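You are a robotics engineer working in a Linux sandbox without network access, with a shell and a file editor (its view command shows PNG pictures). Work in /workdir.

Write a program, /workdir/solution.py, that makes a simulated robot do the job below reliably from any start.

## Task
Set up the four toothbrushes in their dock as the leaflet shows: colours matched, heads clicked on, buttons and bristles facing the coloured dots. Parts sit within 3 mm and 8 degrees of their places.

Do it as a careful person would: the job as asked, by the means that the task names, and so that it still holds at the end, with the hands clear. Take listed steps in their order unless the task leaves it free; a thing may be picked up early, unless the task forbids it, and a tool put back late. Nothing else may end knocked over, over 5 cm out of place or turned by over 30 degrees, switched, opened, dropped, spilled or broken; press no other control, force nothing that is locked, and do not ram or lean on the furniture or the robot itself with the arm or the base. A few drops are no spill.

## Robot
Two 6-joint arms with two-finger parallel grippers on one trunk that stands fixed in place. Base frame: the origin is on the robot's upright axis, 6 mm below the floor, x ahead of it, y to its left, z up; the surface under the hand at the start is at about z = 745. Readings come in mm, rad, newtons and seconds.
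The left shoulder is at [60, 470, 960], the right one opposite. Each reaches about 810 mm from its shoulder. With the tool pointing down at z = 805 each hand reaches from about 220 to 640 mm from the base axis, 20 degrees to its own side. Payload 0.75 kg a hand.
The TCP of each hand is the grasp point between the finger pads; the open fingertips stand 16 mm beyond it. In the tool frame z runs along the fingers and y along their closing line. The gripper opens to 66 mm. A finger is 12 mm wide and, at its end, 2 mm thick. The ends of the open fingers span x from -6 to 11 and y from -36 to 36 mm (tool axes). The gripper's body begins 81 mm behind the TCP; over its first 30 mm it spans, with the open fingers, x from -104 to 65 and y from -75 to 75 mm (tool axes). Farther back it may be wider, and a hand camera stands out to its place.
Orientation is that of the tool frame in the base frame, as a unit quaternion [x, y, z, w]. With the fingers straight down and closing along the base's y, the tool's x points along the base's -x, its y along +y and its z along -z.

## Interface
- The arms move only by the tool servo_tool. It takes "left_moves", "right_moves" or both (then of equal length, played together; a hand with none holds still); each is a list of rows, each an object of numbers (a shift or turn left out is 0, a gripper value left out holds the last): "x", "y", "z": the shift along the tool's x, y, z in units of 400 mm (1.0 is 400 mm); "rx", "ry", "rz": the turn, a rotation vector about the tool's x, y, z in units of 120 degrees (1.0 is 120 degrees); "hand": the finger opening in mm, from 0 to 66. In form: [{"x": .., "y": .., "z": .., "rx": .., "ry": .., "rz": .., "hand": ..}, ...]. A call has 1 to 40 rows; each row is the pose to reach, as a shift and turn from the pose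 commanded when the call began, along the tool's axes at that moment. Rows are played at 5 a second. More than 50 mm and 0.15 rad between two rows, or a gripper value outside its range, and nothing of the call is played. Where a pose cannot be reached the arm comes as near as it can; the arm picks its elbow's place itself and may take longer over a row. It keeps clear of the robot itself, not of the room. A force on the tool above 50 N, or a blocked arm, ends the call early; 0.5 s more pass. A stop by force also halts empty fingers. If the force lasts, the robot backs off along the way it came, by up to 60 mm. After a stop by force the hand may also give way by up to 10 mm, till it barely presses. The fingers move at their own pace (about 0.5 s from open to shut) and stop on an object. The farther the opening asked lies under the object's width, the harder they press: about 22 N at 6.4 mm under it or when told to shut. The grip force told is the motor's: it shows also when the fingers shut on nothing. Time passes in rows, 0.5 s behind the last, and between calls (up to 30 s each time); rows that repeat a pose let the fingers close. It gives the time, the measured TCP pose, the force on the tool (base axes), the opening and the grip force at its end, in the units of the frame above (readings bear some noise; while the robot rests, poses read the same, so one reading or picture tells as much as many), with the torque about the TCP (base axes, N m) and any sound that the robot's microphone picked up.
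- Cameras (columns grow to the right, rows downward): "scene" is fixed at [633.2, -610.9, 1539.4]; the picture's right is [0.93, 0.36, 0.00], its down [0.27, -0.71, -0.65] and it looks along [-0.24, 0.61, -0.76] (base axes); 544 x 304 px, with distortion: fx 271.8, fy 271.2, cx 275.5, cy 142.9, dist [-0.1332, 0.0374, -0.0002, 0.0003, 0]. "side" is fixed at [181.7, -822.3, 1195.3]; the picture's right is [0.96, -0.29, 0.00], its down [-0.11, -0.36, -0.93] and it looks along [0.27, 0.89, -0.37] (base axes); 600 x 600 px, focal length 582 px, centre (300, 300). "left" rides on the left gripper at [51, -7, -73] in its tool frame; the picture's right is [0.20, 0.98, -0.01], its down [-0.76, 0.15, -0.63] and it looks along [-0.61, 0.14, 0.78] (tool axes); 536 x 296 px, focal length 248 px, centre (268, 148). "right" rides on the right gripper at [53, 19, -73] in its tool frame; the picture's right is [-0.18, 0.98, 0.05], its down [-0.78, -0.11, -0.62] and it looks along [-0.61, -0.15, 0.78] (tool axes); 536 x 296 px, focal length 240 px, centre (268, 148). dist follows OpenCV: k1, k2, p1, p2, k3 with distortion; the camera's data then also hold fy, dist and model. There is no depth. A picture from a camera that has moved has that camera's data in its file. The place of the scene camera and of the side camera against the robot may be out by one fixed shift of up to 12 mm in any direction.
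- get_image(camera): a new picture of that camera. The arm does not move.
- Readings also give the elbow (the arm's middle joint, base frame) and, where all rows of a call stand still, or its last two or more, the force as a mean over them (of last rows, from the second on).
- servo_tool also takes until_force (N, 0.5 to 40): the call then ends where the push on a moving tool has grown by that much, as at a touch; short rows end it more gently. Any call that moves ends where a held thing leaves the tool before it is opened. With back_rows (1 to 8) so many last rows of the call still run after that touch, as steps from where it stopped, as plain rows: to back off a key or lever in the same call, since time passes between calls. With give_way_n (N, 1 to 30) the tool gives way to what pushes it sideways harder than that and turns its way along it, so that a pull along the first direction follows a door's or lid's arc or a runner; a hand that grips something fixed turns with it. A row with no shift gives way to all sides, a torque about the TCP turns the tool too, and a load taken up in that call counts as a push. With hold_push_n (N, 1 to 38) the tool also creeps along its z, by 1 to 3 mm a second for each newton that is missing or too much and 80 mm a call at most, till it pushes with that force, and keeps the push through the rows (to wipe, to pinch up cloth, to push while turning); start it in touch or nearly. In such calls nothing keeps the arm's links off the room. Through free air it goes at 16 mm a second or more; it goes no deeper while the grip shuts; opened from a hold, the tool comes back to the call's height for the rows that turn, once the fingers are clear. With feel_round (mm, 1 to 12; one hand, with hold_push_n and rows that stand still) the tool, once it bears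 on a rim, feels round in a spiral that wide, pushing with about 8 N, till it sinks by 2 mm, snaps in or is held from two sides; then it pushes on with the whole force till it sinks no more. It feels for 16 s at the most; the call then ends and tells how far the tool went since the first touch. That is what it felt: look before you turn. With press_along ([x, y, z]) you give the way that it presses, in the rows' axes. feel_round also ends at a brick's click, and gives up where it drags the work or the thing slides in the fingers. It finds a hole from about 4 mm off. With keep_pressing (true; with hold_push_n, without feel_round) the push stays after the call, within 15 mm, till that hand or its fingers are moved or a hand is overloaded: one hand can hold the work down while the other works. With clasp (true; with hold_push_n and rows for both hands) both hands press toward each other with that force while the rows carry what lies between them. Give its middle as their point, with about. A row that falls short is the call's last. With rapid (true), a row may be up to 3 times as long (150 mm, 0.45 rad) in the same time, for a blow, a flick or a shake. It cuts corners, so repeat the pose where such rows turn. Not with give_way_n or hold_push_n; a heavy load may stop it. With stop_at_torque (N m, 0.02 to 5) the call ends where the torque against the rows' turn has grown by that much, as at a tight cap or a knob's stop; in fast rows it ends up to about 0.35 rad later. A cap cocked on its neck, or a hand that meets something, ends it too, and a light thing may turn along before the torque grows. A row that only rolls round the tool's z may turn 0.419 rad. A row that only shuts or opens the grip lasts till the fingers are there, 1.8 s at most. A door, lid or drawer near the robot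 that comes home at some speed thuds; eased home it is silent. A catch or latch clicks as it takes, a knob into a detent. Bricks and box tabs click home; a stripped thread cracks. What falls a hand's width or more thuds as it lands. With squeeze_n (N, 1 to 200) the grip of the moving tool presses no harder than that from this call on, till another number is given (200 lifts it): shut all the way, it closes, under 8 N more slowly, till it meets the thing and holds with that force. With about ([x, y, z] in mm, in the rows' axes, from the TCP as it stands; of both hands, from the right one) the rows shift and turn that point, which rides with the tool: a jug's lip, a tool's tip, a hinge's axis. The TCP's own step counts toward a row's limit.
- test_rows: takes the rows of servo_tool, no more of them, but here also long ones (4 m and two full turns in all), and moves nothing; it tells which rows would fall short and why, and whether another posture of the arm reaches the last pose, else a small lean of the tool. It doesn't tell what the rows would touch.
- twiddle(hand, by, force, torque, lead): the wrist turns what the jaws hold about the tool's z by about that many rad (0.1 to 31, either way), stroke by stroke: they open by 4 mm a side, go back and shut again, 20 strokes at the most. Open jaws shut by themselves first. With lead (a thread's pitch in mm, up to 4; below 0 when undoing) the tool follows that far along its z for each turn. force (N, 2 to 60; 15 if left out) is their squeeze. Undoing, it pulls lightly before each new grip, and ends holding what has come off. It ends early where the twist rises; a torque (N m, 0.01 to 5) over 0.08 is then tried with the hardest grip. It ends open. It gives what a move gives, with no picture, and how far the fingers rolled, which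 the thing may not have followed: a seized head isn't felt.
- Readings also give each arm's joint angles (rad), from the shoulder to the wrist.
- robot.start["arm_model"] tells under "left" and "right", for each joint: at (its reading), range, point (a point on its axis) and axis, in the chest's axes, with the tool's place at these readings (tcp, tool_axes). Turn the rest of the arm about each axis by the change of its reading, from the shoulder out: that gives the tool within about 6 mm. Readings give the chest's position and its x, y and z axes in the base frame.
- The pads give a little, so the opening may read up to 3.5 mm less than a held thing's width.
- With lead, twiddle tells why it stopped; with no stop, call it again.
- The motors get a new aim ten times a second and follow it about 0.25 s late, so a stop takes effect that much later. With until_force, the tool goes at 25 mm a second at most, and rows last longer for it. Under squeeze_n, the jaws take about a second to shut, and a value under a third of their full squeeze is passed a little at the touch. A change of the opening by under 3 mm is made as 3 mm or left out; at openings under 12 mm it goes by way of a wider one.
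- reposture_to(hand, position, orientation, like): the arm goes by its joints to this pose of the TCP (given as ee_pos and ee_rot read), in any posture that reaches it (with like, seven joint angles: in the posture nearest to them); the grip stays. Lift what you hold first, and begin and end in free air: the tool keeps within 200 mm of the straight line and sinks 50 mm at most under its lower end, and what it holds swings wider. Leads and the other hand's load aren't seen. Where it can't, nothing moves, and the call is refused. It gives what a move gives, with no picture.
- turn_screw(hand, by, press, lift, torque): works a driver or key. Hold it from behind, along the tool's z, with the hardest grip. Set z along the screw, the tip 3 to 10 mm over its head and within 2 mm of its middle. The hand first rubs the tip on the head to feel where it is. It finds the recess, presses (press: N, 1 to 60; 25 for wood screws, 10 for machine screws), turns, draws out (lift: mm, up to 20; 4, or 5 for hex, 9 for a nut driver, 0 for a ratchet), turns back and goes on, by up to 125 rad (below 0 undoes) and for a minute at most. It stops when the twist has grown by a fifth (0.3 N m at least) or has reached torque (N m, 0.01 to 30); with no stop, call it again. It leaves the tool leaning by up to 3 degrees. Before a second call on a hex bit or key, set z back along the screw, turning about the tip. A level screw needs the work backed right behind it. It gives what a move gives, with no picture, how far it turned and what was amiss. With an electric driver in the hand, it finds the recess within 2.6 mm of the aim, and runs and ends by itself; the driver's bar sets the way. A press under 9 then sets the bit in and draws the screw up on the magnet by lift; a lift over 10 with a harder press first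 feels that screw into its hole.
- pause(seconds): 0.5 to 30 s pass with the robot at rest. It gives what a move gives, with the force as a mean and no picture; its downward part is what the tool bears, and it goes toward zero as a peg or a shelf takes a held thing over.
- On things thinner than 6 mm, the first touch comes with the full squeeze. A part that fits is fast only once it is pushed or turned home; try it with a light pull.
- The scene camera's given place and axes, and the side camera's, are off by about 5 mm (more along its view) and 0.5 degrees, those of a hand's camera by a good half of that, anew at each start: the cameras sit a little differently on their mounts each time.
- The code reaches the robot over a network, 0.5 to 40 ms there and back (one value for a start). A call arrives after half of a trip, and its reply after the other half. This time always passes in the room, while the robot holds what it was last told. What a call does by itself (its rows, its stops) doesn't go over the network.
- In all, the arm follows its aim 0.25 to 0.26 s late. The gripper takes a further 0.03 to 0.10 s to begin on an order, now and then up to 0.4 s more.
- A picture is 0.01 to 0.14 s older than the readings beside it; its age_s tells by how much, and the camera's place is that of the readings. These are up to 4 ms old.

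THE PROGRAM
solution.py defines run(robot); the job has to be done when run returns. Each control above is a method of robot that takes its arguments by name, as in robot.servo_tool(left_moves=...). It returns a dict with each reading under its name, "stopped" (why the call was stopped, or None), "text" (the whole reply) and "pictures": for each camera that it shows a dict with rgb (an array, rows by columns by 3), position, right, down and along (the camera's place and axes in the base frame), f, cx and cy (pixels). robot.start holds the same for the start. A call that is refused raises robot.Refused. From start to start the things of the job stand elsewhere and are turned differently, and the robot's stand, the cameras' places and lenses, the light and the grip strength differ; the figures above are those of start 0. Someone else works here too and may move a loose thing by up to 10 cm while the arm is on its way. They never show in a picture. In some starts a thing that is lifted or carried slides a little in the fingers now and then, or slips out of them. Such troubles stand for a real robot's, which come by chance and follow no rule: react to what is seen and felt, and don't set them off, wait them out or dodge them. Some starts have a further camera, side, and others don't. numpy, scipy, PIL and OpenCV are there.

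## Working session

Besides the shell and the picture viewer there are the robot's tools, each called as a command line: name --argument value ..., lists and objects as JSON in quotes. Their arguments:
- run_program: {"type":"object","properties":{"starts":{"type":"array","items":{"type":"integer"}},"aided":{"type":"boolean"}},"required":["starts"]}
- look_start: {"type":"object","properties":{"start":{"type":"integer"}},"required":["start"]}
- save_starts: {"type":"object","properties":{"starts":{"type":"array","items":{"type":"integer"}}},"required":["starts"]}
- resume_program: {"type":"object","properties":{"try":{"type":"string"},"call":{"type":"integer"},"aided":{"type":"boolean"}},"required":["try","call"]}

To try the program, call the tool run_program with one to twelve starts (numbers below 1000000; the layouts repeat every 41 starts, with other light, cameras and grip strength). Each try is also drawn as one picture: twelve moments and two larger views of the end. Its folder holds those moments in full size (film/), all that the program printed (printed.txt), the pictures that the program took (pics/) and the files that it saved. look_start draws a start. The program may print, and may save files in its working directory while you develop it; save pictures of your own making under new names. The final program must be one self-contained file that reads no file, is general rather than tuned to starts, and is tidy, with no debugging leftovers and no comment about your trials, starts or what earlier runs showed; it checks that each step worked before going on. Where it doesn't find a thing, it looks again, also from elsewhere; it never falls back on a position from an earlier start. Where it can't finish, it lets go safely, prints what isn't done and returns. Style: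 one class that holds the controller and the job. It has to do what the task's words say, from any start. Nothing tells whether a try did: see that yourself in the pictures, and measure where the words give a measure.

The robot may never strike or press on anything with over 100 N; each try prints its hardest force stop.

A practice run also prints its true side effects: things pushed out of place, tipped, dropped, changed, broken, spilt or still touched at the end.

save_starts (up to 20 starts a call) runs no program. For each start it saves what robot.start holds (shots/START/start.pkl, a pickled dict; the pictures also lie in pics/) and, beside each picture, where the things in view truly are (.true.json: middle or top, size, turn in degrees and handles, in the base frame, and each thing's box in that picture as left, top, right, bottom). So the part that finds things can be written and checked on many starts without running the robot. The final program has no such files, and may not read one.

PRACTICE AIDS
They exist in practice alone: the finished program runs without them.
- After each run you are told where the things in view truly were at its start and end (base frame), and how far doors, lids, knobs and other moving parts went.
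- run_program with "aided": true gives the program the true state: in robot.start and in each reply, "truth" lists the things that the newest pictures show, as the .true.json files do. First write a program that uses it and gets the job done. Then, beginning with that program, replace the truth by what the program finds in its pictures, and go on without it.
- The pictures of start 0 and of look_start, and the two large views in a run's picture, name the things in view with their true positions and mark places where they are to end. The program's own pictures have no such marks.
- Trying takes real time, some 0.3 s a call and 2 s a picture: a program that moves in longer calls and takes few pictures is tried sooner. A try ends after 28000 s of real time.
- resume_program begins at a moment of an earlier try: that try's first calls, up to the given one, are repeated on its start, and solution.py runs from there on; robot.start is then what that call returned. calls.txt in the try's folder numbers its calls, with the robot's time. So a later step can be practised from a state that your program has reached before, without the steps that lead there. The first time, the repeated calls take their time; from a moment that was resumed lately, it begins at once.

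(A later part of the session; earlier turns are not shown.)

```bash
cd /workdir && ls && wc -l src/*.py && cat src/p1.py
```

```text
a1.py
a10.py
a11.py
a12.py
a13.py
a2.py
a3.py
a4.py
a5.py
a6.py
a7.py
a8.py
a9.py
b1.py
b2.py
b3.py
b4.py
build.sh
c1.py
c2.py
c3.py
c4.py
c5.py
c6.py
cal_dev.py
dev2.py
dev3.py
dry.py
e1.py
e10.py
e2.py
e3.py
e4.py
e5.py
e6.py
e7.py
e8.py
e9.py
ed.py
kin.py
main.py
off.py
pics
runs
shots
solution.py
src
start0
tmp
util.py
  355 src/p1.py
   38 src/p1b.py
  277 src/p2.py
  102 src/p2b.py
    3 src/p3.py
  775 total
"""Sets up four toothbrushes in their dock: first the handles, then the marker rings, then the heads.

The hand cameras follow the outlines of the parts. One Kalman filter holds the errors of both arms, the
height of the table, the size of the set and the pose of every part. Poses are 4 x 4 matrices in the base
frame, moved up so that the table top is at z = 0. A part's z is its axis and its front faces along its -y.
"""
from itertools import permutations, product
from types import SimpleNamespace

import cv2
import numpy as np
from numpy.linalg import inv, norm
from scipy.spatial import ConvexHull
from scipy.spatial.transform import Rotation

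DEG = np.pi / 180

# The arms.
SIDE = {"left": -1.0, "right": 1.0}
OTHER = {"left": "right", "right": "left"}
SHOULDER = {"left": (60.0, 470.0, 960.0), "right": (60.0, -470.0, 960.0)}
UPPER_ARM, UPPER_ARM_BEND, FOREARM, HAND_LENGTH = 305.853, 0.19595, 300.0, 199.7
JOINT_LOW = np.array([-2.0, -1.5, 0.45, -2.3, 0.2, -2.95])
JOINT_HIGH = np.array([2.0, 1.19, 2.95, 2.3, 2.15, 2.95])
STIFFNESS = np.array([43.0, 230.0, 430.0, 80.0, 85.0, 10.0]) * 1000  # N mm / rad

# The filter's state: per arm its joint zeros, base and camera mount; the table; the size; six numbers a thing.
ARM_DOUBT = np.r_[np.array([0.8, 0.6, 0.6, 2.6, 1.5, 2.8]) * DEG, 4, 4, 4, 0.4 * DEG, 0.4 * DEG, 0,
                  3, 3, 3.5, 0.3 * DEG, 0.3 * DEG, 0.3 * DEG]
ARM_SLOT = {"left": 0, "right": 18}
TABLE, SIZE, FIRST_THING = 36, 37, 38

# Colours, as logarithms of red / green and blue / green against white.
PINK, BLUE, GREEN, PURPLE, WHITE, WOOD, DARK, PLAIN = range(8)
COLOUR_NAMES = ("pink", "blue", "green", "purple")
HUES = np.array([[0.34, 0.14], [-0.41, 0.43], [-0.51, -0.44], [0.27, 0.55]])
BRISTLE_HUE = np.array([-0.38, 0.19])

# The parts at size 1. A profile lists (radius, height, colour of the stretch up to the next point).
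DOCK_HALF, DOCK_TOP, PITCH = np.array([138.0, 40.0]), 30.0, 66.0
HOLE_Y, HOLE_RADIUS, HOLE_FLOOR, DOT_Y, DOT_RADIUS = 8.0, 14.2, 11.0, -24.0, 8.0
RING_SEAT, HEAD_SEAT, SHAFT_TOP = 124.0, 133.0, 154.0
PANEL_HALF, PANEL_Y, PANEL_Z, BUTTON_Z, BUTTON_RADIUS = 5.4, -14.3, (41.0, 97.0), 85.0, 4.2
BRUSH_Z, HOLDER_TOP, PEG_TOP = 68.3, 8.5, 24.5
PROFILES = {
    "handle": np.array([(0, 0, PINK), (12, 0, PINK), (13.5, 2, PINK), (13.5, 100, PINK), (12.9, 114, PINK),
                        (9.5, 124, PINK), (5.5, 124, WHITE), (5.5, 131.8, WHITE), (4.4, 133, WHITE),
                        (2, 133, PLAIN), (2, 152.8, PLAIN), (1.2, 154, PLAIN), (0, 154, PLAIN)]),
    "ring": np.array([(6.6, 0, PINK), (8.6, 0, PINK), (9.2, 0.6, PINK), (9.2, 8.1, PINK), (8.6, 8.7, PINK),
                      (6.6, 8.7, PINK), (6.05, 8, PINK), (6.05, 0.7, PINK), (6.6, 0, PINK)]),
    "head": np.array([(0, 0, WHITE), (6.3, 0, WHITE), (7.12, 1, WHITE), (7.12, 10, WHITE), (7.02, 23, WHITE),
                      (4.05, 41, WHITE), (3.4, 64, WHITE), (0, 64, WHITE)]),
    "brush": np.array([(0, -4, WHITE), (5, -4, WHITE), (6.65, -2, WHITE), (6.65, 2.2, WHITE), (6.05, 2.2, BLUE),
                       (6.05, 10.5, BLUE), (4.9, 11.9, BLUE), (3, 11.9, WHITE), (0, 11.9, WHITE)]),
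}
HEIGHT = {"dock": DOCK_TOP, "handle": SHAFT_TOP, "ring": 8.7, "head": 75.0}
EXTENT = {"dock": 146.0, "handle": 80.0, "ring": 12.0, "head": 41.0}


def shift(x=0.0, y=0.0, z=0.0):
    offset = np.stack(np.broadcast_arrays(x, y, z), -1)
    pose = np.tile(np.eye(4), offset.shape[:-1] + (1, 1))
    pose[..., :3, 3] = offset
    return pose


def turn(axis, angle):
    i, j = {"x": (1, 2), "y": (2, 0), "z": (0, 1)}[axis]
    pose = np.tile(np.eye(4), np.shape(angle) + (1, 1))
    pose[..., i, i] = pose[..., j, j] = np.cos(angle)
    pose[..., j, i] = np.sin(angle)
    pose[..., i, j] = -np.sin(angle)
    return pose


def twist(six):
    """The pose that a shift and a rotation vector describe."""
    six = np.array(six, float)
    pose = shift(six[..., 0], six[..., 1], six[..., 2])
    pose[..., :3, :3] = Rotation.from_rotvec(six[..., 3:]).as_matrix()
    return pose


def untwist(pose):
    return np.concatenate([pose[..., :3, 3], Rotation.from_matrix(pose[..., :3, :3]).as_rotvec()], -1)


def carry(pose, points):
    return np.asarray(points) @ np.swapaxes(pose[..., :3, :3], -1, -2) + pose[..., None, :3, 3]


def yaw_of(pose):
    return np.arctan2(pose[1, 0] - pose[0, 1], pose[0, 0] + pose[1, 1])


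def lean_of(pose):
    return np.arccos(np.clip(pose[2, 2], -1, 1))


def hanging(heading, lean):
    """A tool that points down, with its camera looking toward the heading and its fingers leaning that way."""
    return turn("z", heading) @ turn("y", np.pi - lean)


def links(hand, q):
    """The frames of the six joints and of the tool, seen from the shoulder."""
    side = SIDE[hand]
    frames = [turn("z", side * q[..., 0])]
    for step in (turn("y", q[..., 1] + UPPER_ARM_BEND), shift(z=UPPER_ARM) @ turn("y", q[..., 2] - UPPER_ARM_BEND),
                 shift(z=FOREARM) @ turn("z", side * q[..., 3]), turn("y", q[..., 4]),
                 turn("z", side * q[..., 5]), shift(z=HAND_LENGTH)):
        frames.append(frames[-1] @ step)
    return frames


def solve_arm(hand, pose):
    """The joint angles for tool poses seen from the shoulder; out of reach, they are outside the joints' range."""
    side = SIDE[hand]
    x, y, z = np.moveaxis(pose[..., :3, 3] - HAND_LENGTH * pose[..., :3, 2], -1, 0)
    waist = np.arctan2(y, x)
    elbow = np.arccos(np.clip((x * x + y * y + z * z - UPPER_ARM ** 2 - FOREARM ** 2)
                              / (2 * UPPER_ARM * FOREARM), -1, 1))
    upper = np.arctan2(np.hypot(x, y), z) - np.arctan2(FOREARM * np.sin(elbow), UPPER_ARM + FOREARM * np.cos(elbow))
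    wrist = turn("y", -upper - elbow) @ turn("z", -waist) @ pose
    return np.stack([side * waist, upper - UPPER_ARM_BEND, elbow + UPPER_ARM_BEND,
                     side * np.arctan2(wrist[..., 1, 2], wrist[..., 0, 2]), np.arccos(np.clip(wrist[..., 2, 2], -1, 1)),
                     side * np.arctan2(wrist[..., 2, 1], -wrist[..., 2, 0])], -1)


def joint_room(q):
    return np.minimum(q - JOINT_LOW, JOINT_HIGH - q).min(-1)


def solid(corners):
    """A convex body: its corners and its faces as rows (outward normal, offset)."""
    corners = np.array(list(corners), float)
    return SimpleNamespace(corners=corners, faces=np.unique(ConvexHull(corners).equations.round(5), axis=0))


def fingers(opening):
    return [solid((x, side * (opening / 2 + y), 16 - back) for back in (0, 97)
                  for x in (-1.7 - 0.357 * back, 8.1 + 0.205 * back) for y in (0.1 * back, 2.35 + 0.427 * back))
            for side in (-1, 1)]


# Rail, camera, bracket and wrist, in the tool frame.
HAND_BODY = [solid(product(*box)) for box in (((-36, 30), (-75, 75), (-115, -81)), ((25, 70), (-22, 34), (-100, -62)),
                                              ((-108, -25), (-28, 28), (-140, -81)),
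                                              ((-38, 38), (-42, 42), (-225, -110)))]
BRUSH_FRAME = shift(z=BRUSH_Z) @ turn("x", np.pi / 2)


def edge_rows(points, along, outward, colour):
    """Outline samples as rows: point, direction of the edge, direction away from the colour, colour."""
    return np.hstack([points, np.broadcast_to(along, points.shape), np.broadcast_to(outward, points.shape),
                      np.full((len(points), 1), colour)])


def carry_rows(pose, rows):
    return np.hstack([carry(pose, rows[:, :3]), rows[:, 3:6] @ pose[:3, :3].T, rows[:, 6:9] @ pose[:3, :3].T,
                      rows[:, 9:]])


def line_rows(start, end, outward, colour, count):
    along = np.subtract(end, start)
    return edge_rows(start + np.outer((np.arange(count) + 1) / (count + 1), along), along, outward, colour)


def spokes(count):
    angle = np.arange(count) * 2 * np.pi / count
    return np.stack([np.cos(angle), np.sin(angle), 0 * angle], 1)


def circle_rows(pose, radius, colour, count=20):
    out = spokes(count)
    return carry_rows(pose, edge_rows(radius * out, np.cross([0, 0, 1], out), out, colour))


def turned_rows(profile, eye):
    """The silhouette and the colour borders of a turned shape."""
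    up, rows = np.array([0, 0, 1.0]), []
    steps = np.diff(profile[:, :2], axis=0)
    lengths = norm(steps, axis=1)
    steps = steps / lengths[:, None]
    for i, ((radius, height, colour), (dr, dz), length) in enumerate(zip(profile, steps, lengths)):
        if length > 3 and dz > 0:
            cosine = (radius + dr / dz * (eye[2] - height)) / max(np.hypot(*eye[:2]), 1e-6)
            for side in (-1, 1) if abs(cosine) < 1 else ():
                out = turn("z", np.arctan2(eye[1], eye[0]) + side * np.arccos(cosine))[:3, 0]
                start = radius * out + height * up
                rows.append(line_rows(start, start + length * (dr * out + dz * up), dz * out - dr * up, colour,
                                      int(2 + length / 2.5)))
        if radius > 0:
            out = spokes(int(12 + 3 * radius))
            points = radius * out + height * up
            before, after = (((eye - points) * (b * out - a * up)).sum(1) > 0 for a, b in (steps[i - 1], steps[i]))
            former = profile[:-1][i - 1, 2]
            convex = steps[i - 1, 0] * dz > steps[i - 1, 1] * dr
            for keep, (a, b), shade in ((before & np.where(after, former != colour, convex), steps[i - 1], former),
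                                        (after & ~before & convex, -steps[i], colour)):
                rows.append(edge_rows(points, np.cross(up, out), a * out + b * up, shade)[keep])
    return np.vstack(rows)


def outline(thing, eye):
    """The edges of a thing that face the eye, in the thing's own frame."""
    if thing.kind == "fingers":
        y = thing.opening / 2
        one = np.vstack([line_rows((-2.06, y + 0.1, 15), (-12.41, y + 3, -14), (-1, -1, 0), DARK, 20),
                         line_rows((-1.7, y, 16), (8.1, y, 16), (0, -1, 1), DARK, 8),
                         line_rows((8.51, y + 3.2, 14), (13.23, y + 13.03, -9), (1, 1, 1), DARK, 20)])
        return np.vstack([one, carry_rows(np.diag([1.0, -1, 1, 1]), one)])
    if thing.kind == "dock":
        (x, y), rows = DOCK_HALF, []
        for side in (-1, 1):
            rows += [line_rows((-x, side * y, DOCK_TOP), (x, side * y, DOCK_TOP), (0, side, 0), WHITE, 40),
                     line_rows((side * x, -y, DOCK_TOP), (side * x, y, DOCK_TOP), (side, 0, 0), WHITE, 12)]
        for place, colour in enumerate(thing.order):
            x = (place - 1.5) * PITCH
            rows += [circle_rows(shift(x, HOLE_Y, DOCK_TOP), HOLE_RADIUS, PLAIN, 24),
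                     circle_rows(shift(x, DOT_Y, DOCK_TOP), DOT_RADIUS, colour, 16)]
        return np.vstack(rows)
    rows = [turned_rows(PROFILES[thing.kind], eye)]
    if thing.kind == "head":
        rows.append(carry_rows(BRUSH_FRAME, turned_rows(PROFILES["brush"], carry(inv(BRUSH_FRAME), [eye])[0])))
    else:
        rows[0][rows[0][:, 9] == PINK, 9] = thing.colour
    if thing.kind == "handle":
        in_front = eye[1] < PANEL_Y - 0.2 * norm(eye - (0, 0, BUTTON_Z))
        if in_front:
            rows.append(circle_rows(shift(0, PANEL_Y, BUTTON_Z) @ turn("x", np.pi / 2), BUTTON_RADIUS, PLAIN))
        for x in (-PANEL_HALF, PANEL_HALF):
            flank_seen = (eye[0] - x) * x > 0
            y = -np.sqrt(PROFILES["handle"][:, 0].max() ** 2 - x * x) if flank_seen else PANEL_Y
            if (eye[:2] - (x, y)) @ (x, y) > 3 * norm(eye[:2]) if flank_seen else in_front:
                rows.append(line_rows((x, y, PANEL_Z[0]), (x, y, PANEL_Z[1]), (x, -y * flank_seen, 0), WHITE, 16))
    return np.vstack(rows)


def within(kind, points, grow):
    """Which points, given in a thing's frame, lie inside it once it has grown by so much."""
    x, y, z = np.moveaxis(points, -1, 0)
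    if kind == "dock":
        return (abs(x) < DOCK_HALF[0] + grow) & (abs(y) < DOCK_HALF[1] + grow) & (z < DOCK_TOP + grow)
    radii, heights = PROFILES[kind][:, :2].T
    radius = np.hypot(x, y)
    inside = (z > heights.min() - grow) & (z < heights.max() + grow)
    if kind == "ring":
        return inside & (radius < radii.max() + grow) & (radius > radii.min() - grow)
    inside &= radius < np.interp(z - grow, heights[1:-1], radii[1:-1]) + grow
    if kind == "head":
        inside |= within("brush", carry(inv(BRUSH_FRAME), points), grow)
    if kind == "handle":
        inside |= (abs(x) < PANEL_HALF + grow) & (y > PANEL_Y - grow) & (y < 0) & (z > PANEL_Z[0]) & (z < PANEL_Z[1])
    return inside


def crosses(body, eye, points, grow):
    """Which of the lines from the eye to the points pass through a convex body."""
    start = body.faces[:, :3] @ eye + body.faces[:, 3] - grow
    slope = (points - eye) @ body.faces[:, :3].T + 1e-9
    cut = -start / slope
    return np.where(slope < 0, cut, 0).max(1, initial=0) < np.where(slope > 0, cut, 1).min(1, initial=1)


def project(view, points):
    """Pixels of points that are given in the camera's frame."""
    return points[..., :2] / np.maximum(points[..., 2:], 1.0) * view.focal + view.centre


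def pixel_rays(view, pixels):
    return np.c_[(pixels - view.centre) / view.focal, np.ones(len(pixels))]


def in_frame(view, pixels, border=3):
    return ((pixels > border) & (pixels < np.array(view.rgb.shape[1::-1]) - 1 - border)).all(-1)


def lookup(image, pixels, *layer):
    column = np.clip(pixels[..., 0] + 0.5, 0, image.shape[1] - 1).astype(int)
    row = np.clip(pixels[..., 1] + 0.5, 0, image.shape[0] - 1).astype(int)
    return image[(row, column) + layer]


def chroma(rgb):
    level = np.log(np.asarray(rgb, np.float32) + 6)
    return level[..., ::2] - level[..., 1:2]


def colour_layers(rgb, palette):
    """How much each pixel looks like each colour, from 0 to 255. In the shade, the table's colour tints things."""
    smooth = cv2.GaussianBlur(rgb, (0, 0), 0.7)
    hue = chroma(smooth)
    layers = np.zeros(rgb.shape[:2] + (PLAIN + 1,), np.float32)
    bristles = palette[WHITE] + BRISTLE_HUE * norm(palette[:WHITE] - palette[WHITE]) / norm(HUES)
    for colour, middle in [*enumerate(palette), (BLUE, bristles)]:
        for tint in {WOOD: (0, 0.4), WHITE: (0, 0.3)}.get(colour, (0, 0.3, 0.6)):
            away = hue - np.float32(middle + tint * (palette[WOOD] - palette[WHITE]))
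            layers[..., colour] = np.maximum(layers[..., colour], (away[..., 0] ** 2 + away[..., 1] ** 2 + 0.004) ** -2)
    layers /= layers.sum(2, keepdims=True)
    brightness = smooth.max(2)
    layers[..., DARK] = np.clip(2.2 - 3 * (brightness / np.percentile(brightness, 75)), 0, 1)
    layers[..., WHITE] *= 1 - layers[..., DARK]
    return (255 * layers).astype(np.uint8)


def find_edges(view, pixels, normals, reach):
    """How far along each normal the nearest strong edge lies, and whether there is one."""
    steps = np.arange(-reach - 1, reach + 1.01, 0.5)
    spots = (pixels[:, None] + normals[:, None] * steps[:, None]).astype(np.float32)
    light = cv2.remap(view.light, spots[..., 0], spots[..., 1], cv2.INTER_CUBIC, borderMode=cv2.BORDER_REPLICATE)
    level = np.maximum(light.mean(1, keepdims=True), 0) + 0.02
    slope = norm((light[:, 2:] - light[:, :-2]) / level, axis=2)
    before, middle, after = slope[:, :-2], slope[:, 1:-1], slope[:, 2:]
    merit = middle * (middle >= before) * (middle >= after) / (1 + (steps[2:-2] / reach) ** 2)
    best = np.arange(len(pixels)), merit.argmax(1)
    between = 0.25 * (before[best] - after[best]) / np.minimum((before - 2 * middle + after)[best], -1e-6)
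    return steps[2:-2][best[1]] + np.clip(between, -0.25, 0.25), merit[best] > 0.06


def find_dot_rows(view, camera):
    """Rows of four coloured dots that are spaced as on the dock and have holes beside them."""
    smooth = cv2.GaussianBlur(view.rgb, (0, 0), 0.7)
    ground = cv2.morphologyEx(smooth, cv2.MORPH_CLOSE, cv2.getStructuringElement(cv2.MORPH_ELLIPSE, (19, 19)))
    hue = chroma(smooth)
    contrast = norm(hue - chroma(ground), axis=2)
    _, _, stats, middles = cv2.connectedComponentsWithStats((contrast > 0.14).astype(np.uint8))
    dots = []
    for (_, _, width, height, area), pixel in zip(stats[1:], middles[1:]):
        if 5 < area < 400 and area > 0.5 * width * height:
            around = lookup(hue, pixel + spokes(12)[:, :2] * (width / 2 + 2, height / 2 + 2))
            white, own = np.median(around, axis=0), lookup(hue, pixel)
            match = HUES @ (own - white) / norm(HUES, axis=1)
            ray = camera[:3, :3] @ pixel_rays(view, pixel[None])[0]
            if match.max() > max(0.15, 0.9 * norm(own - white)) and np.median(norm(around - white, axis=1)) < 0.1:
                dots.append(SimpleNamespace(pixel=pixel, white=white, hue=own - white,
                                            place=camera[:2, 3] + ray[:2] * (DOCK_TOP - camera[2, 3]) / ray[2]))
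    rows = []
    for first, last in permutations(dots, 2):
        step = (last.place - first.place) / 3
        if not 0.75 * PITCH < norm(step) < 1.3 * PITCH:
            continue
        row = [min(dots, key=lambda dot: norm(dot.place - first.place - i * step)) for i in range(4)]
        angles = np.array([np.arctan2(dot.hue[1], dot.hue[0]) for dot in row])
        order = np.array([PINK, PURPLE, BLUE, GREEN])[np.argsort(np.argsort((angles + 1) % (2 * np.pi)))]
        if any(norm(dot.place - first.place - i * step) > 6
               or dot.hue @ HUES[order[i]] < 0.9 * norm(dot.hue) * norm(HUES[order[i]]) for i, dot in enumerate(row)):
            continue
        pose = shift(*(first.place + last.place) / 2) @ turn("z", np.arctan2(step[1], step[0])) @ shift(y=-DOT_Y)
        spots = list(product(np.arange(-3, 4) * norm(step) / 2, (HOLE_Y - 7, HOLE_Y, HOLE_Y + 7), [DOCK_TOP]))
        level = lookup(smooth, project(view, carry(inv(camera) @ pose, spots))).max(1).reshape(7, 3)
        if (np.median(level[::2], axis=0) < 0.9 * np.median(level[1::2])).all():
            rows.append(SimpleNamespace(view=view, dots=dict(zip(order.tolist(), row)), pose=pose))
    return rows
```

```bash
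cd /workdir && cat src/p1b.py && cat src/p2.py
```

```text
NUDGES = twist(np.vstack([np.zeros(6), 1e-5 * np.eye(6)]))
EDGE_NOISE = 0.5  # pixels


def spread_about(point, millimetres, angle):
    """The covariance of a pose that may shift, and turn about a point, by so much."""
    lever = np.eye(6)
    lever[:3, 3:] = np.cross(np.eye(3), point)
    return lever @ np.diag(np.r_[np.ones(3) * millimetres, np.ones(3) * angle] ** 2) @ lever.T


def standing(millimetres, degrees, height=0.0):
    """The covariance of an upright thing's pose."""
    return np.diag(np.square([millimetres, millimetres, height, 0, 0, degrees * DEG]))


def skin(thing):
    """Samples of a part's surface: points, outward normals that are as long as each sample's area, and colours."""
    rows = []
    for kind, frame in [(thing.kind, np.eye(4))] + [("brush", BRUSH_FRAME)] * (thing.kind == "head"):
        for start, end in zip(PROFILES[kind], PROFILES[kind][1:]):
            dr, dz, _ = end - start
            count = int(np.ceil((np.hypot(dr, dz) - 1.9) / 12))
            for radius, height, _ in np.linspace(start, end, 2 * count + 1)[1::2] if start[2] != PLAIN else ():
                area = (dz * spokes(6) - (0, 0, dr)) * radius / count * (3 if kind == "brush" else 1)
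                rows.append(carry_rows(frame, edge_rows(radius * spokes(6) + (0, 0, height), 0, area,
                                                        thing.colour if start[2] == PINK else start[2])))
    if thing.kind == "handle":
        rows += [line_rows((x, PANEL_Y, 38), (x, PANEL_Y, 82), (0, -60, 0), WHITE, 4) for x in (-3, 3)]
    rows = np.vstack(rows)
    return rows[:, :3], rows[:, 6:9], rows[:, 9].astype(int)


# The middle of each part's coloured piece, and how high its axis is when it lies on its side.
COLOUR_MIDDLE = {"handle": (0, 0, 60), "ring": (0, 0, 4.35), "head": (0, -7, BRUSH_Z)}
LYING_HEIGHT = {"handle": 13.5, "ring": 9.2, "head": 7.1}


class Setback(Exception):
    """A step didn't work out."""


class ToothbrushJob:
    def __init__(self, robot):
        self.robot = robot
        self.reading = robot.start
        self.things = []
        self.dock = self.add_thing("dock")
        self.handles = [self.add_thing("handle", colour) for colour in range(4)]
        self.rings = [self.add_thing("ring", colour) for colour in range(4)]
        self.heads = [self.add_thing("head", BLUE) for _ in range(4)]
        spare = np.zeros(6 * len(self.things))
        self.state = np.r_[0 * ARM_DOUBT, 0 * ARM_DOUBT, 742.0, 1.0, spare]
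        self.doubt = np.diag(np.r_[ARM_DOUBT, ARM_DOUBT, 8.0, 0.06, spare] ** 2)
        self.palette = {}
        self.init_motion()

    def add_thing(self, kind, colour=None):
        first = FIRST_THING + 6 * len(self.things)
        name = f"{COLOUR_NAMES[colour]} {kind}" if kind in ("handle", "ring") else kind
        self.things.append(SimpleNamespace(slot=slice(first, first + 6), kind=kind, colour=colour, name=name,
                                           parent=None, rest=None))
        return self.things[-1]

    # ---- What is known: poses as functions of the filter's state (or of a batch of states) ----

    @property
    def size(self):
        return self.state[SIZE]

    def read_pose(self, hand):
        return twist([*self.reading[hand + "_ee_pos"], *Rotation.from_quat(self.reading[hand + "_ee_rot"]).as_rotvec()])

    def joints(self, hand):
        """The joint readings, refined by the finer reading of the tool's place."""
        q = np.delete(self.reading[hand + "_joint angles"], 2)
        places = links(hand, q + np.vstack([np.zeros(6), 1e-5 * np.eye(6)]))[-1][:, :3, 3] + SHOULDER[hand]
        rates = (places[1:] - places[0]) / 1e-5
        return q + rates @ np.linalg.solve(rates.T @ rates + 1e4 * np.eye(3), self.reading[hand + "_ee_pos"] - places[0])

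    def opening(self, hand):
        return self.reading[hand + "_gripper_width"]

    def shoulder(self, hand, state):
        x, y, z = SHOULDER[hand]
        return shift(x, y, z - state[..., TABLE]) @ twist(state[..., ARM_SLOT[hand] + 6:ARM_SLOT[hand] + 12])

    def tool(self, hand, q=None, state=None):
        """Where the tool truly is when the joints read q."""
        state = self.state if state is None else state
        q = self.joints(hand) if q is None else q
        return self.shoulder(hand, state) @ links(hand, q + state[..., ARM_SLOT[hand]:ARM_SLOT[hand] + 6])[-1]

    def joints_for(self, hand, pose):
        """What the joints must read for the tool to be truly at a pose."""
        zeros = self.state[ARM_SLOT[hand]:ARM_SLOT[hand] + 6]
        return solve_arm(hand, inv(self.shoulder(hand, self.state)) @ pose) - zeros

    def camera(self, view, state=None):
        state = self.state if state is None else state
        error = twist(state[..., ARM_SLOT[view.hand] + 12:ARM_SLOT[view.hand] + 18])
        return self.tool(view.hand, view.q, state) @ view.mount @ error

    def pose(self, thing, state=None):
        """A thing's pose; it rides on its parent, which is a hand, another thing or nothing."""
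        state = self.state if state is None else state
        if thing is None:
            return np.eye(4)
        if isinstance(thing, str):
            return self.tool(thing, state=state)
        return self.pose(thing.parent, state) @ thing.rest @ twist(state[..., thing.slot])

    def assume(self, thing, parent, rest, doubt):
        """Starts a thing's estimate afresh."""
        thing.parent, thing.rest = parent, rest
        self.state[thing.slot] = 0
        self.doubt[thing.slot] = self.doubt[:, thing.slot] = 0
        self.doubt[thing.slot, thing.slot] = doubt

    def known(self):
        return [thing for thing in self.things if thing.rest is not None]

    def nudged_states(self):
        """The state, followed by copies with one number each raised by 1e-5."""
        return self.state + np.vstack([0 * self.state, 1e-5 * np.eye(len(self.state))])

    def absorb(self, sight):
        """Updates the filter with a measurement in information form."""
        pull = sight.pull - sight.weight @ sight.rates @ (self.state - sight.state)
        link = self.doubt @ sight.rates.T
        gain = link @ inv(np.eye(len(pull)) + sight.weight @ sight.rates @ link)
        self.state = self.state + gain @ pull
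        self.doubt = self.doubt - gain @ sight.weight @ link.T
        self.doubt = (self.doubt + self.doubt.T) / 2

    # ---- Following things in pictures ----

    def snap(self, hand):
        picture = self.robot.get_image(camera=hand)["pictures"][hand]
        place = np.eye(4)
        place[:3] = np.transpose([picture[key] for key in ("right", "down", "along", "position")])
        q, rgb = self.joints(hand), np.ascontiguousarray(picture["rgb"], np.uint8)
        mount = inv(shift(*SHOULDER[hand]) @ links(hand, q)[-1]) @ twist(untwist(place))
        return SimpleNamespace(hand=hand, q=q, mount=mount, opening=self.opening(hand), rgb=rgb,
                               other_q=self.joints(OTHER[hand]), other_opening=self.opening(OTHER[hand]),
                               light=(rgb / np.float32(255)) ** 2.2, focal=picture["f"],
                               centre=np.array([picture["cx"], picture["cy"]]) - 0.5,
                               layers=colour_layers(rgb, self.palette[hand]) if hand in self.palette else None)

    def hidden_by_things(self, eye, points, own=None):
        hidden = np.zeros(len(points), bool)
        for thing in self.known():
            local = carry(inv(self.pose(thing)), np.vstack([eye, points])) / self.size
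            rays = local[0] - local[1:]
            rays /= norm(rays, axis=1, keepdims=True)
            to_middle = (0, 0, HEIGHT[thing.kind] / 2) - local[1:]
            nearest = (to_middle * rays).sum(1)
            half = np.sqrt(np.maximum(EXTENT[thing.kind] ** 2 - (to_middle ** 2).sum(1) + nearest ** 2, 0))
            near = (half > 0) & (nearest + half > 0)
            if near.any():
                start, end = np.maximum(nearest - half, 0)[near, None], (nearest + half)[near, None]
                steps = start + (end - start) * np.linspace(0, 1, 40) ** (2 if thing is own else 1.3)
                spots = local[1:][near, None] + steps[..., None] * rays[near, None]
                hidden[near] |= within(thing.kind, spots, -0.5 if thing is own else 1.0).any(1)
        return hidden

    def hidden_by_hand(self, hand, q, opening, eye, points, grow, whole=False):
        local = carry(inv(self.tool(hand, q)), np.vstack([eye, points]))
        return np.any([crosses(body, local[0], local[1:], grow) for body in fingers(opening) + HAND_BODY * whole], 0)

    def seen_outline(self, view, thing, relative):
        """The part of a thing's outline that a picture should show if it has this pose in the camera's frame."""
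        rows = outline(thing, inv(relative)[:3, 3])
        points = carry(relative, rows[:, :3])
        rows = rows[in_frame(view, project(view, points)) & (points[:, 2] > 25)]
        if thing.kind == "fingers" or not len(rows):
            return rows
        points = carry(self.pose(thing), self.size * np.vstack([inv(relative)[:3, 3], rows[:, :3]]))
        hidden = self.hidden_by_things(points[0], points[1:], thing)
        camera = self.camera(view)
        eye, points = camera[:3, 3], carry(camera, self.size * carry(relative, rows[:, :3]))
        hidden |= self.hidden_by_hand(view.hand, view.q, view.opening, eye, points, 0.8)
        hidden |= self.hidden_by_hand(OTHER[view.hand], view.other_q, view.other_opening, eye, points, 2.5, True)
        return rows[~hidden]

    @staticmethod
    def draw_rows(view, rows, relative):
        """Pixels, outward normals and the pixels' rates of change with the thing's pose."""
        pixels = project(view, carry(relative @ NUDGES, rows[:, :3]))
        along, outward = (project(view, carry(relative, rows[:, :3] + 1e-3 * rows[:, i:i + 3])) - pixels[0]
                          for i in (3, 6))
        normals = along[:, ::-1] * (1, -1) / (norm(along, axis=1, keepdims=True) + 1e-12)
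        normals *= np.where((normals * outward).sum(1, keepdims=True) < 0, -1, 1)
        return pixels[0], normals, np.moveaxis(pixels[1:] - pixels[0], 0, -1) / 1e-5

    def search(self, view, rows, relative, doubt):
        """The change of pose, within the doubt, that best puts the right colours inside the outline."""
        rows = rows[rows[:, 9] != PLAIN]
        rows = rows[::1 + len(rows) // 110]
        if len(rows) < 8:
            return np.zeros(6)
        pixels, normals, rates = self.draw_rows(view, rows, relative)
        colours = rows[:, 9].astype(int)
        root = np.linalg.cholesky(doubt)
        _, spread, ways = np.linalg.svd(np.einsum("ni,nij->nj", normals, rates) @ root / np.sqrt(len(rows)), False)
        best, span = np.zeros(6), np.full(6, 3.2)
        while (span * spread).max() > 1.5:
            step = 1.0
            while np.prod(2 * np.round(span * spread / step) + 1) > 4000:
                step *= 1.15
            counts = np.round(span * spread / step).astype(int)
            axes = [np.linspace(-1, 1, 2 * n + 1) * s * (n > 0) for n, s in zip(counts, span)]
            tries = best + np.stack(np.meshgrid(*axes), -1).reshape(-1, 6)
            moved = pixels + np.tensordot(tries @ ways @ root.T, rates, (1, 2))
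            inner, outer = (lookup(view.layers, moved + side * (0.5 + step) * normals, colours).mean(1) / 255
                            for side in (-1, 1))
            best = tries[np.argmax(inner - outer - 0.006 * (tries ** 2).sum(1))]
            span = span / np.maximum(counts, 1.2)
        return root @ ways.T @ best

    def measure(self, view, thing, slack=0.0):
        """Fits a thing's outline to a picture. Gives None where too little of it is in view."""
        states = self.nudged_states()
        if thing.kind == "fingers":
            relatives = inv(self.camera(view, states)) @ self.tool(view.hand, view.q, states)
        else:
            relatives = inv(self.camera(view, states)) @ self.pose(thing, states)
            relatives[:, :3, 3] /= states[:, SIZE, None]
        relative = relatives[0]
        rows = self.seen_outline(view, thing, relative)
        if len(rows) < 20:
            return None
        state_rates = untwist(inv(relative) @ relatives[1:]).T / 1e-5
        middle = rows[:, :3].mean(0)
        ray = inv(relative)[:3, 3] - middle
        floor = spread_about(middle, 0.05 + 0.0008 * norm(ray), (0.1 if thing.kind == "dock" else 0.4) * DEG)
        floor[:3, :3] += np.outer(ray, ray) * (0.001 + 0.0006 * norm(ray) / rows[:, :3].std(0).max()) ** 2
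        doubt = state_rates @ self.doubt @ state_rates.T + floor + slack
        change = self.search(view, rows, relative, doubt)
        for i, reach in enumerate((3.5, 2.5, 2, 1.5, 1.5)):
            if i in (0, 2, 4):
                rows = self.seen_outline(view, thing, relative @ twist(change))
                if len(rows) < 20:
                    return None
            pixels, normals, rates = self.draw_rows(view, rows, relative @ twist(change))
            rates = np.einsum("ni,nij->nj", normals, rates)
            gaps, found = find_edges(view, pixels, normals, reach)
            wanted = gaps + rates @ change
            for _ in range(3):
                trust = found / (1 + (4 * gaps / reach) ** 2) / EDGE_NOISE ** 2
                weight, pull = rates.T @ (trust[:, None] * rates), rates.T @ (trust * wanted)
                change = np.linalg.solve(weight + inv(doubt), pull)
                gaps = wanted - rates @ change
        coloured = rows[:, 9] != PLAIN
        if (rows[:, 9] < WHITE).sum() > 8:
            coloured = rows[:, 9] < WHITE
        inner, outer = (lookup(view.layers, pixels + side * normals, rows[:, 9].astype(int))[coloured].sum()
                        / (255 * max(coloured.sum(), 1)) for side in (-1.2, 2.5))
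        fit = np.mean(found & (abs(gaps) < 0.6))
        soften = inv(np.eye(6) + weight @ floor)
        return SimpleNamespace(rates=state_rates, weight=soften @ weight, pull=soften @ pull, state=self.state.copy(),
                               fit=fit, contrast=inner - outer, count=len(rows), change=change,
                               pixels=pixels, gaps=gaps, found=found, rows=rows, normals=normals, relative=relative @ twist(change),  # DEV
                               good=fit > 0.5 and inner - outer > 0.15)

    # ---- Finding things ----

    def calibrate(self, views):
        """Finds the dock and learns each camera's colours and each arm's errors from it."""
        rows = [row for view in views for row in find_dot_rows(view, self.camera(view))]
        groups = [[row for row in rows if norm(row.pose[:2, 3] - seed.pose[:2, 3]) < 60] for seed in rows]
        rows = max(groups, key=len, default=[])
        if {row.view.hand for row in rows} != set(SIDE):
            return False
        for hand in SIDE:
            own = [row.dots for row in rows if row.view.hand == hand]
            white = np.median([dot.white for dots in own for dot in dots.values()], axis=0)
            hues = np.median([[dots[colour].hue for colour in range(4)] for dots in own], axis=0)
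            wood = np.median([chroma(view.rgb[:150:4, 180:360:4]) for view in views if view.hand == hand], (0, 1, 2))
            self.palette[hand] = np.vstack([white + hues, white, wood])
        for view in views:
            view.layers = colour_layers(view.rgb, self.palette[view.hand])

        self.dock.order = list(rows[0].dots)
        self.assume(self.dock, None, rows[0].pose, standing(60, 20))
        start = self.state.copy(), self.doubt.copy()

        def restart(sights):
            self.state, self.doubt = start[0].copy(), start[1].copy()
            for sight in sights:
                self.absorb(sight)

        def good_sights(thing):
            for view in views:
                sight = self.measure(view, thing or SimpleNamespace(kind="fingers", opening=view.opening))
                if sight and sight.good:
                    yield sight

        for _ in range(3):
            restart([self.measure_dots(row) for row in rows])
        for thing in (None, self.dock):
            for sight in good_sights(thing):
                self.absorb(sight)
        restart([*good_sights(None), *good_sights(self.dock)])
        return True

    def measure_dots(self, row):
        states = self.nudged_states()
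        dots = states[:, SIZE, None, None] * [((place - 1.5) * PITCH, DOT_Y, DOCK_TOP) for place in range(4)]
        pixels = project(row.view, carry(inv(self.camera(row.view, states)) @ self.pose(self.dock, states), dots))
        pixels = pixels.reshape(-1, 8)
        seen = np.ravel([row.dots[colour].pixel for colour in self.dock.order])
        return SimpleNamespace(rates=(pixels[1:] - pixels[0]).T / 1e-5, weight=np.eye(8) / 4,
                               pull=(seen - pixels[0]) / 4, state=self.state.copy())
```

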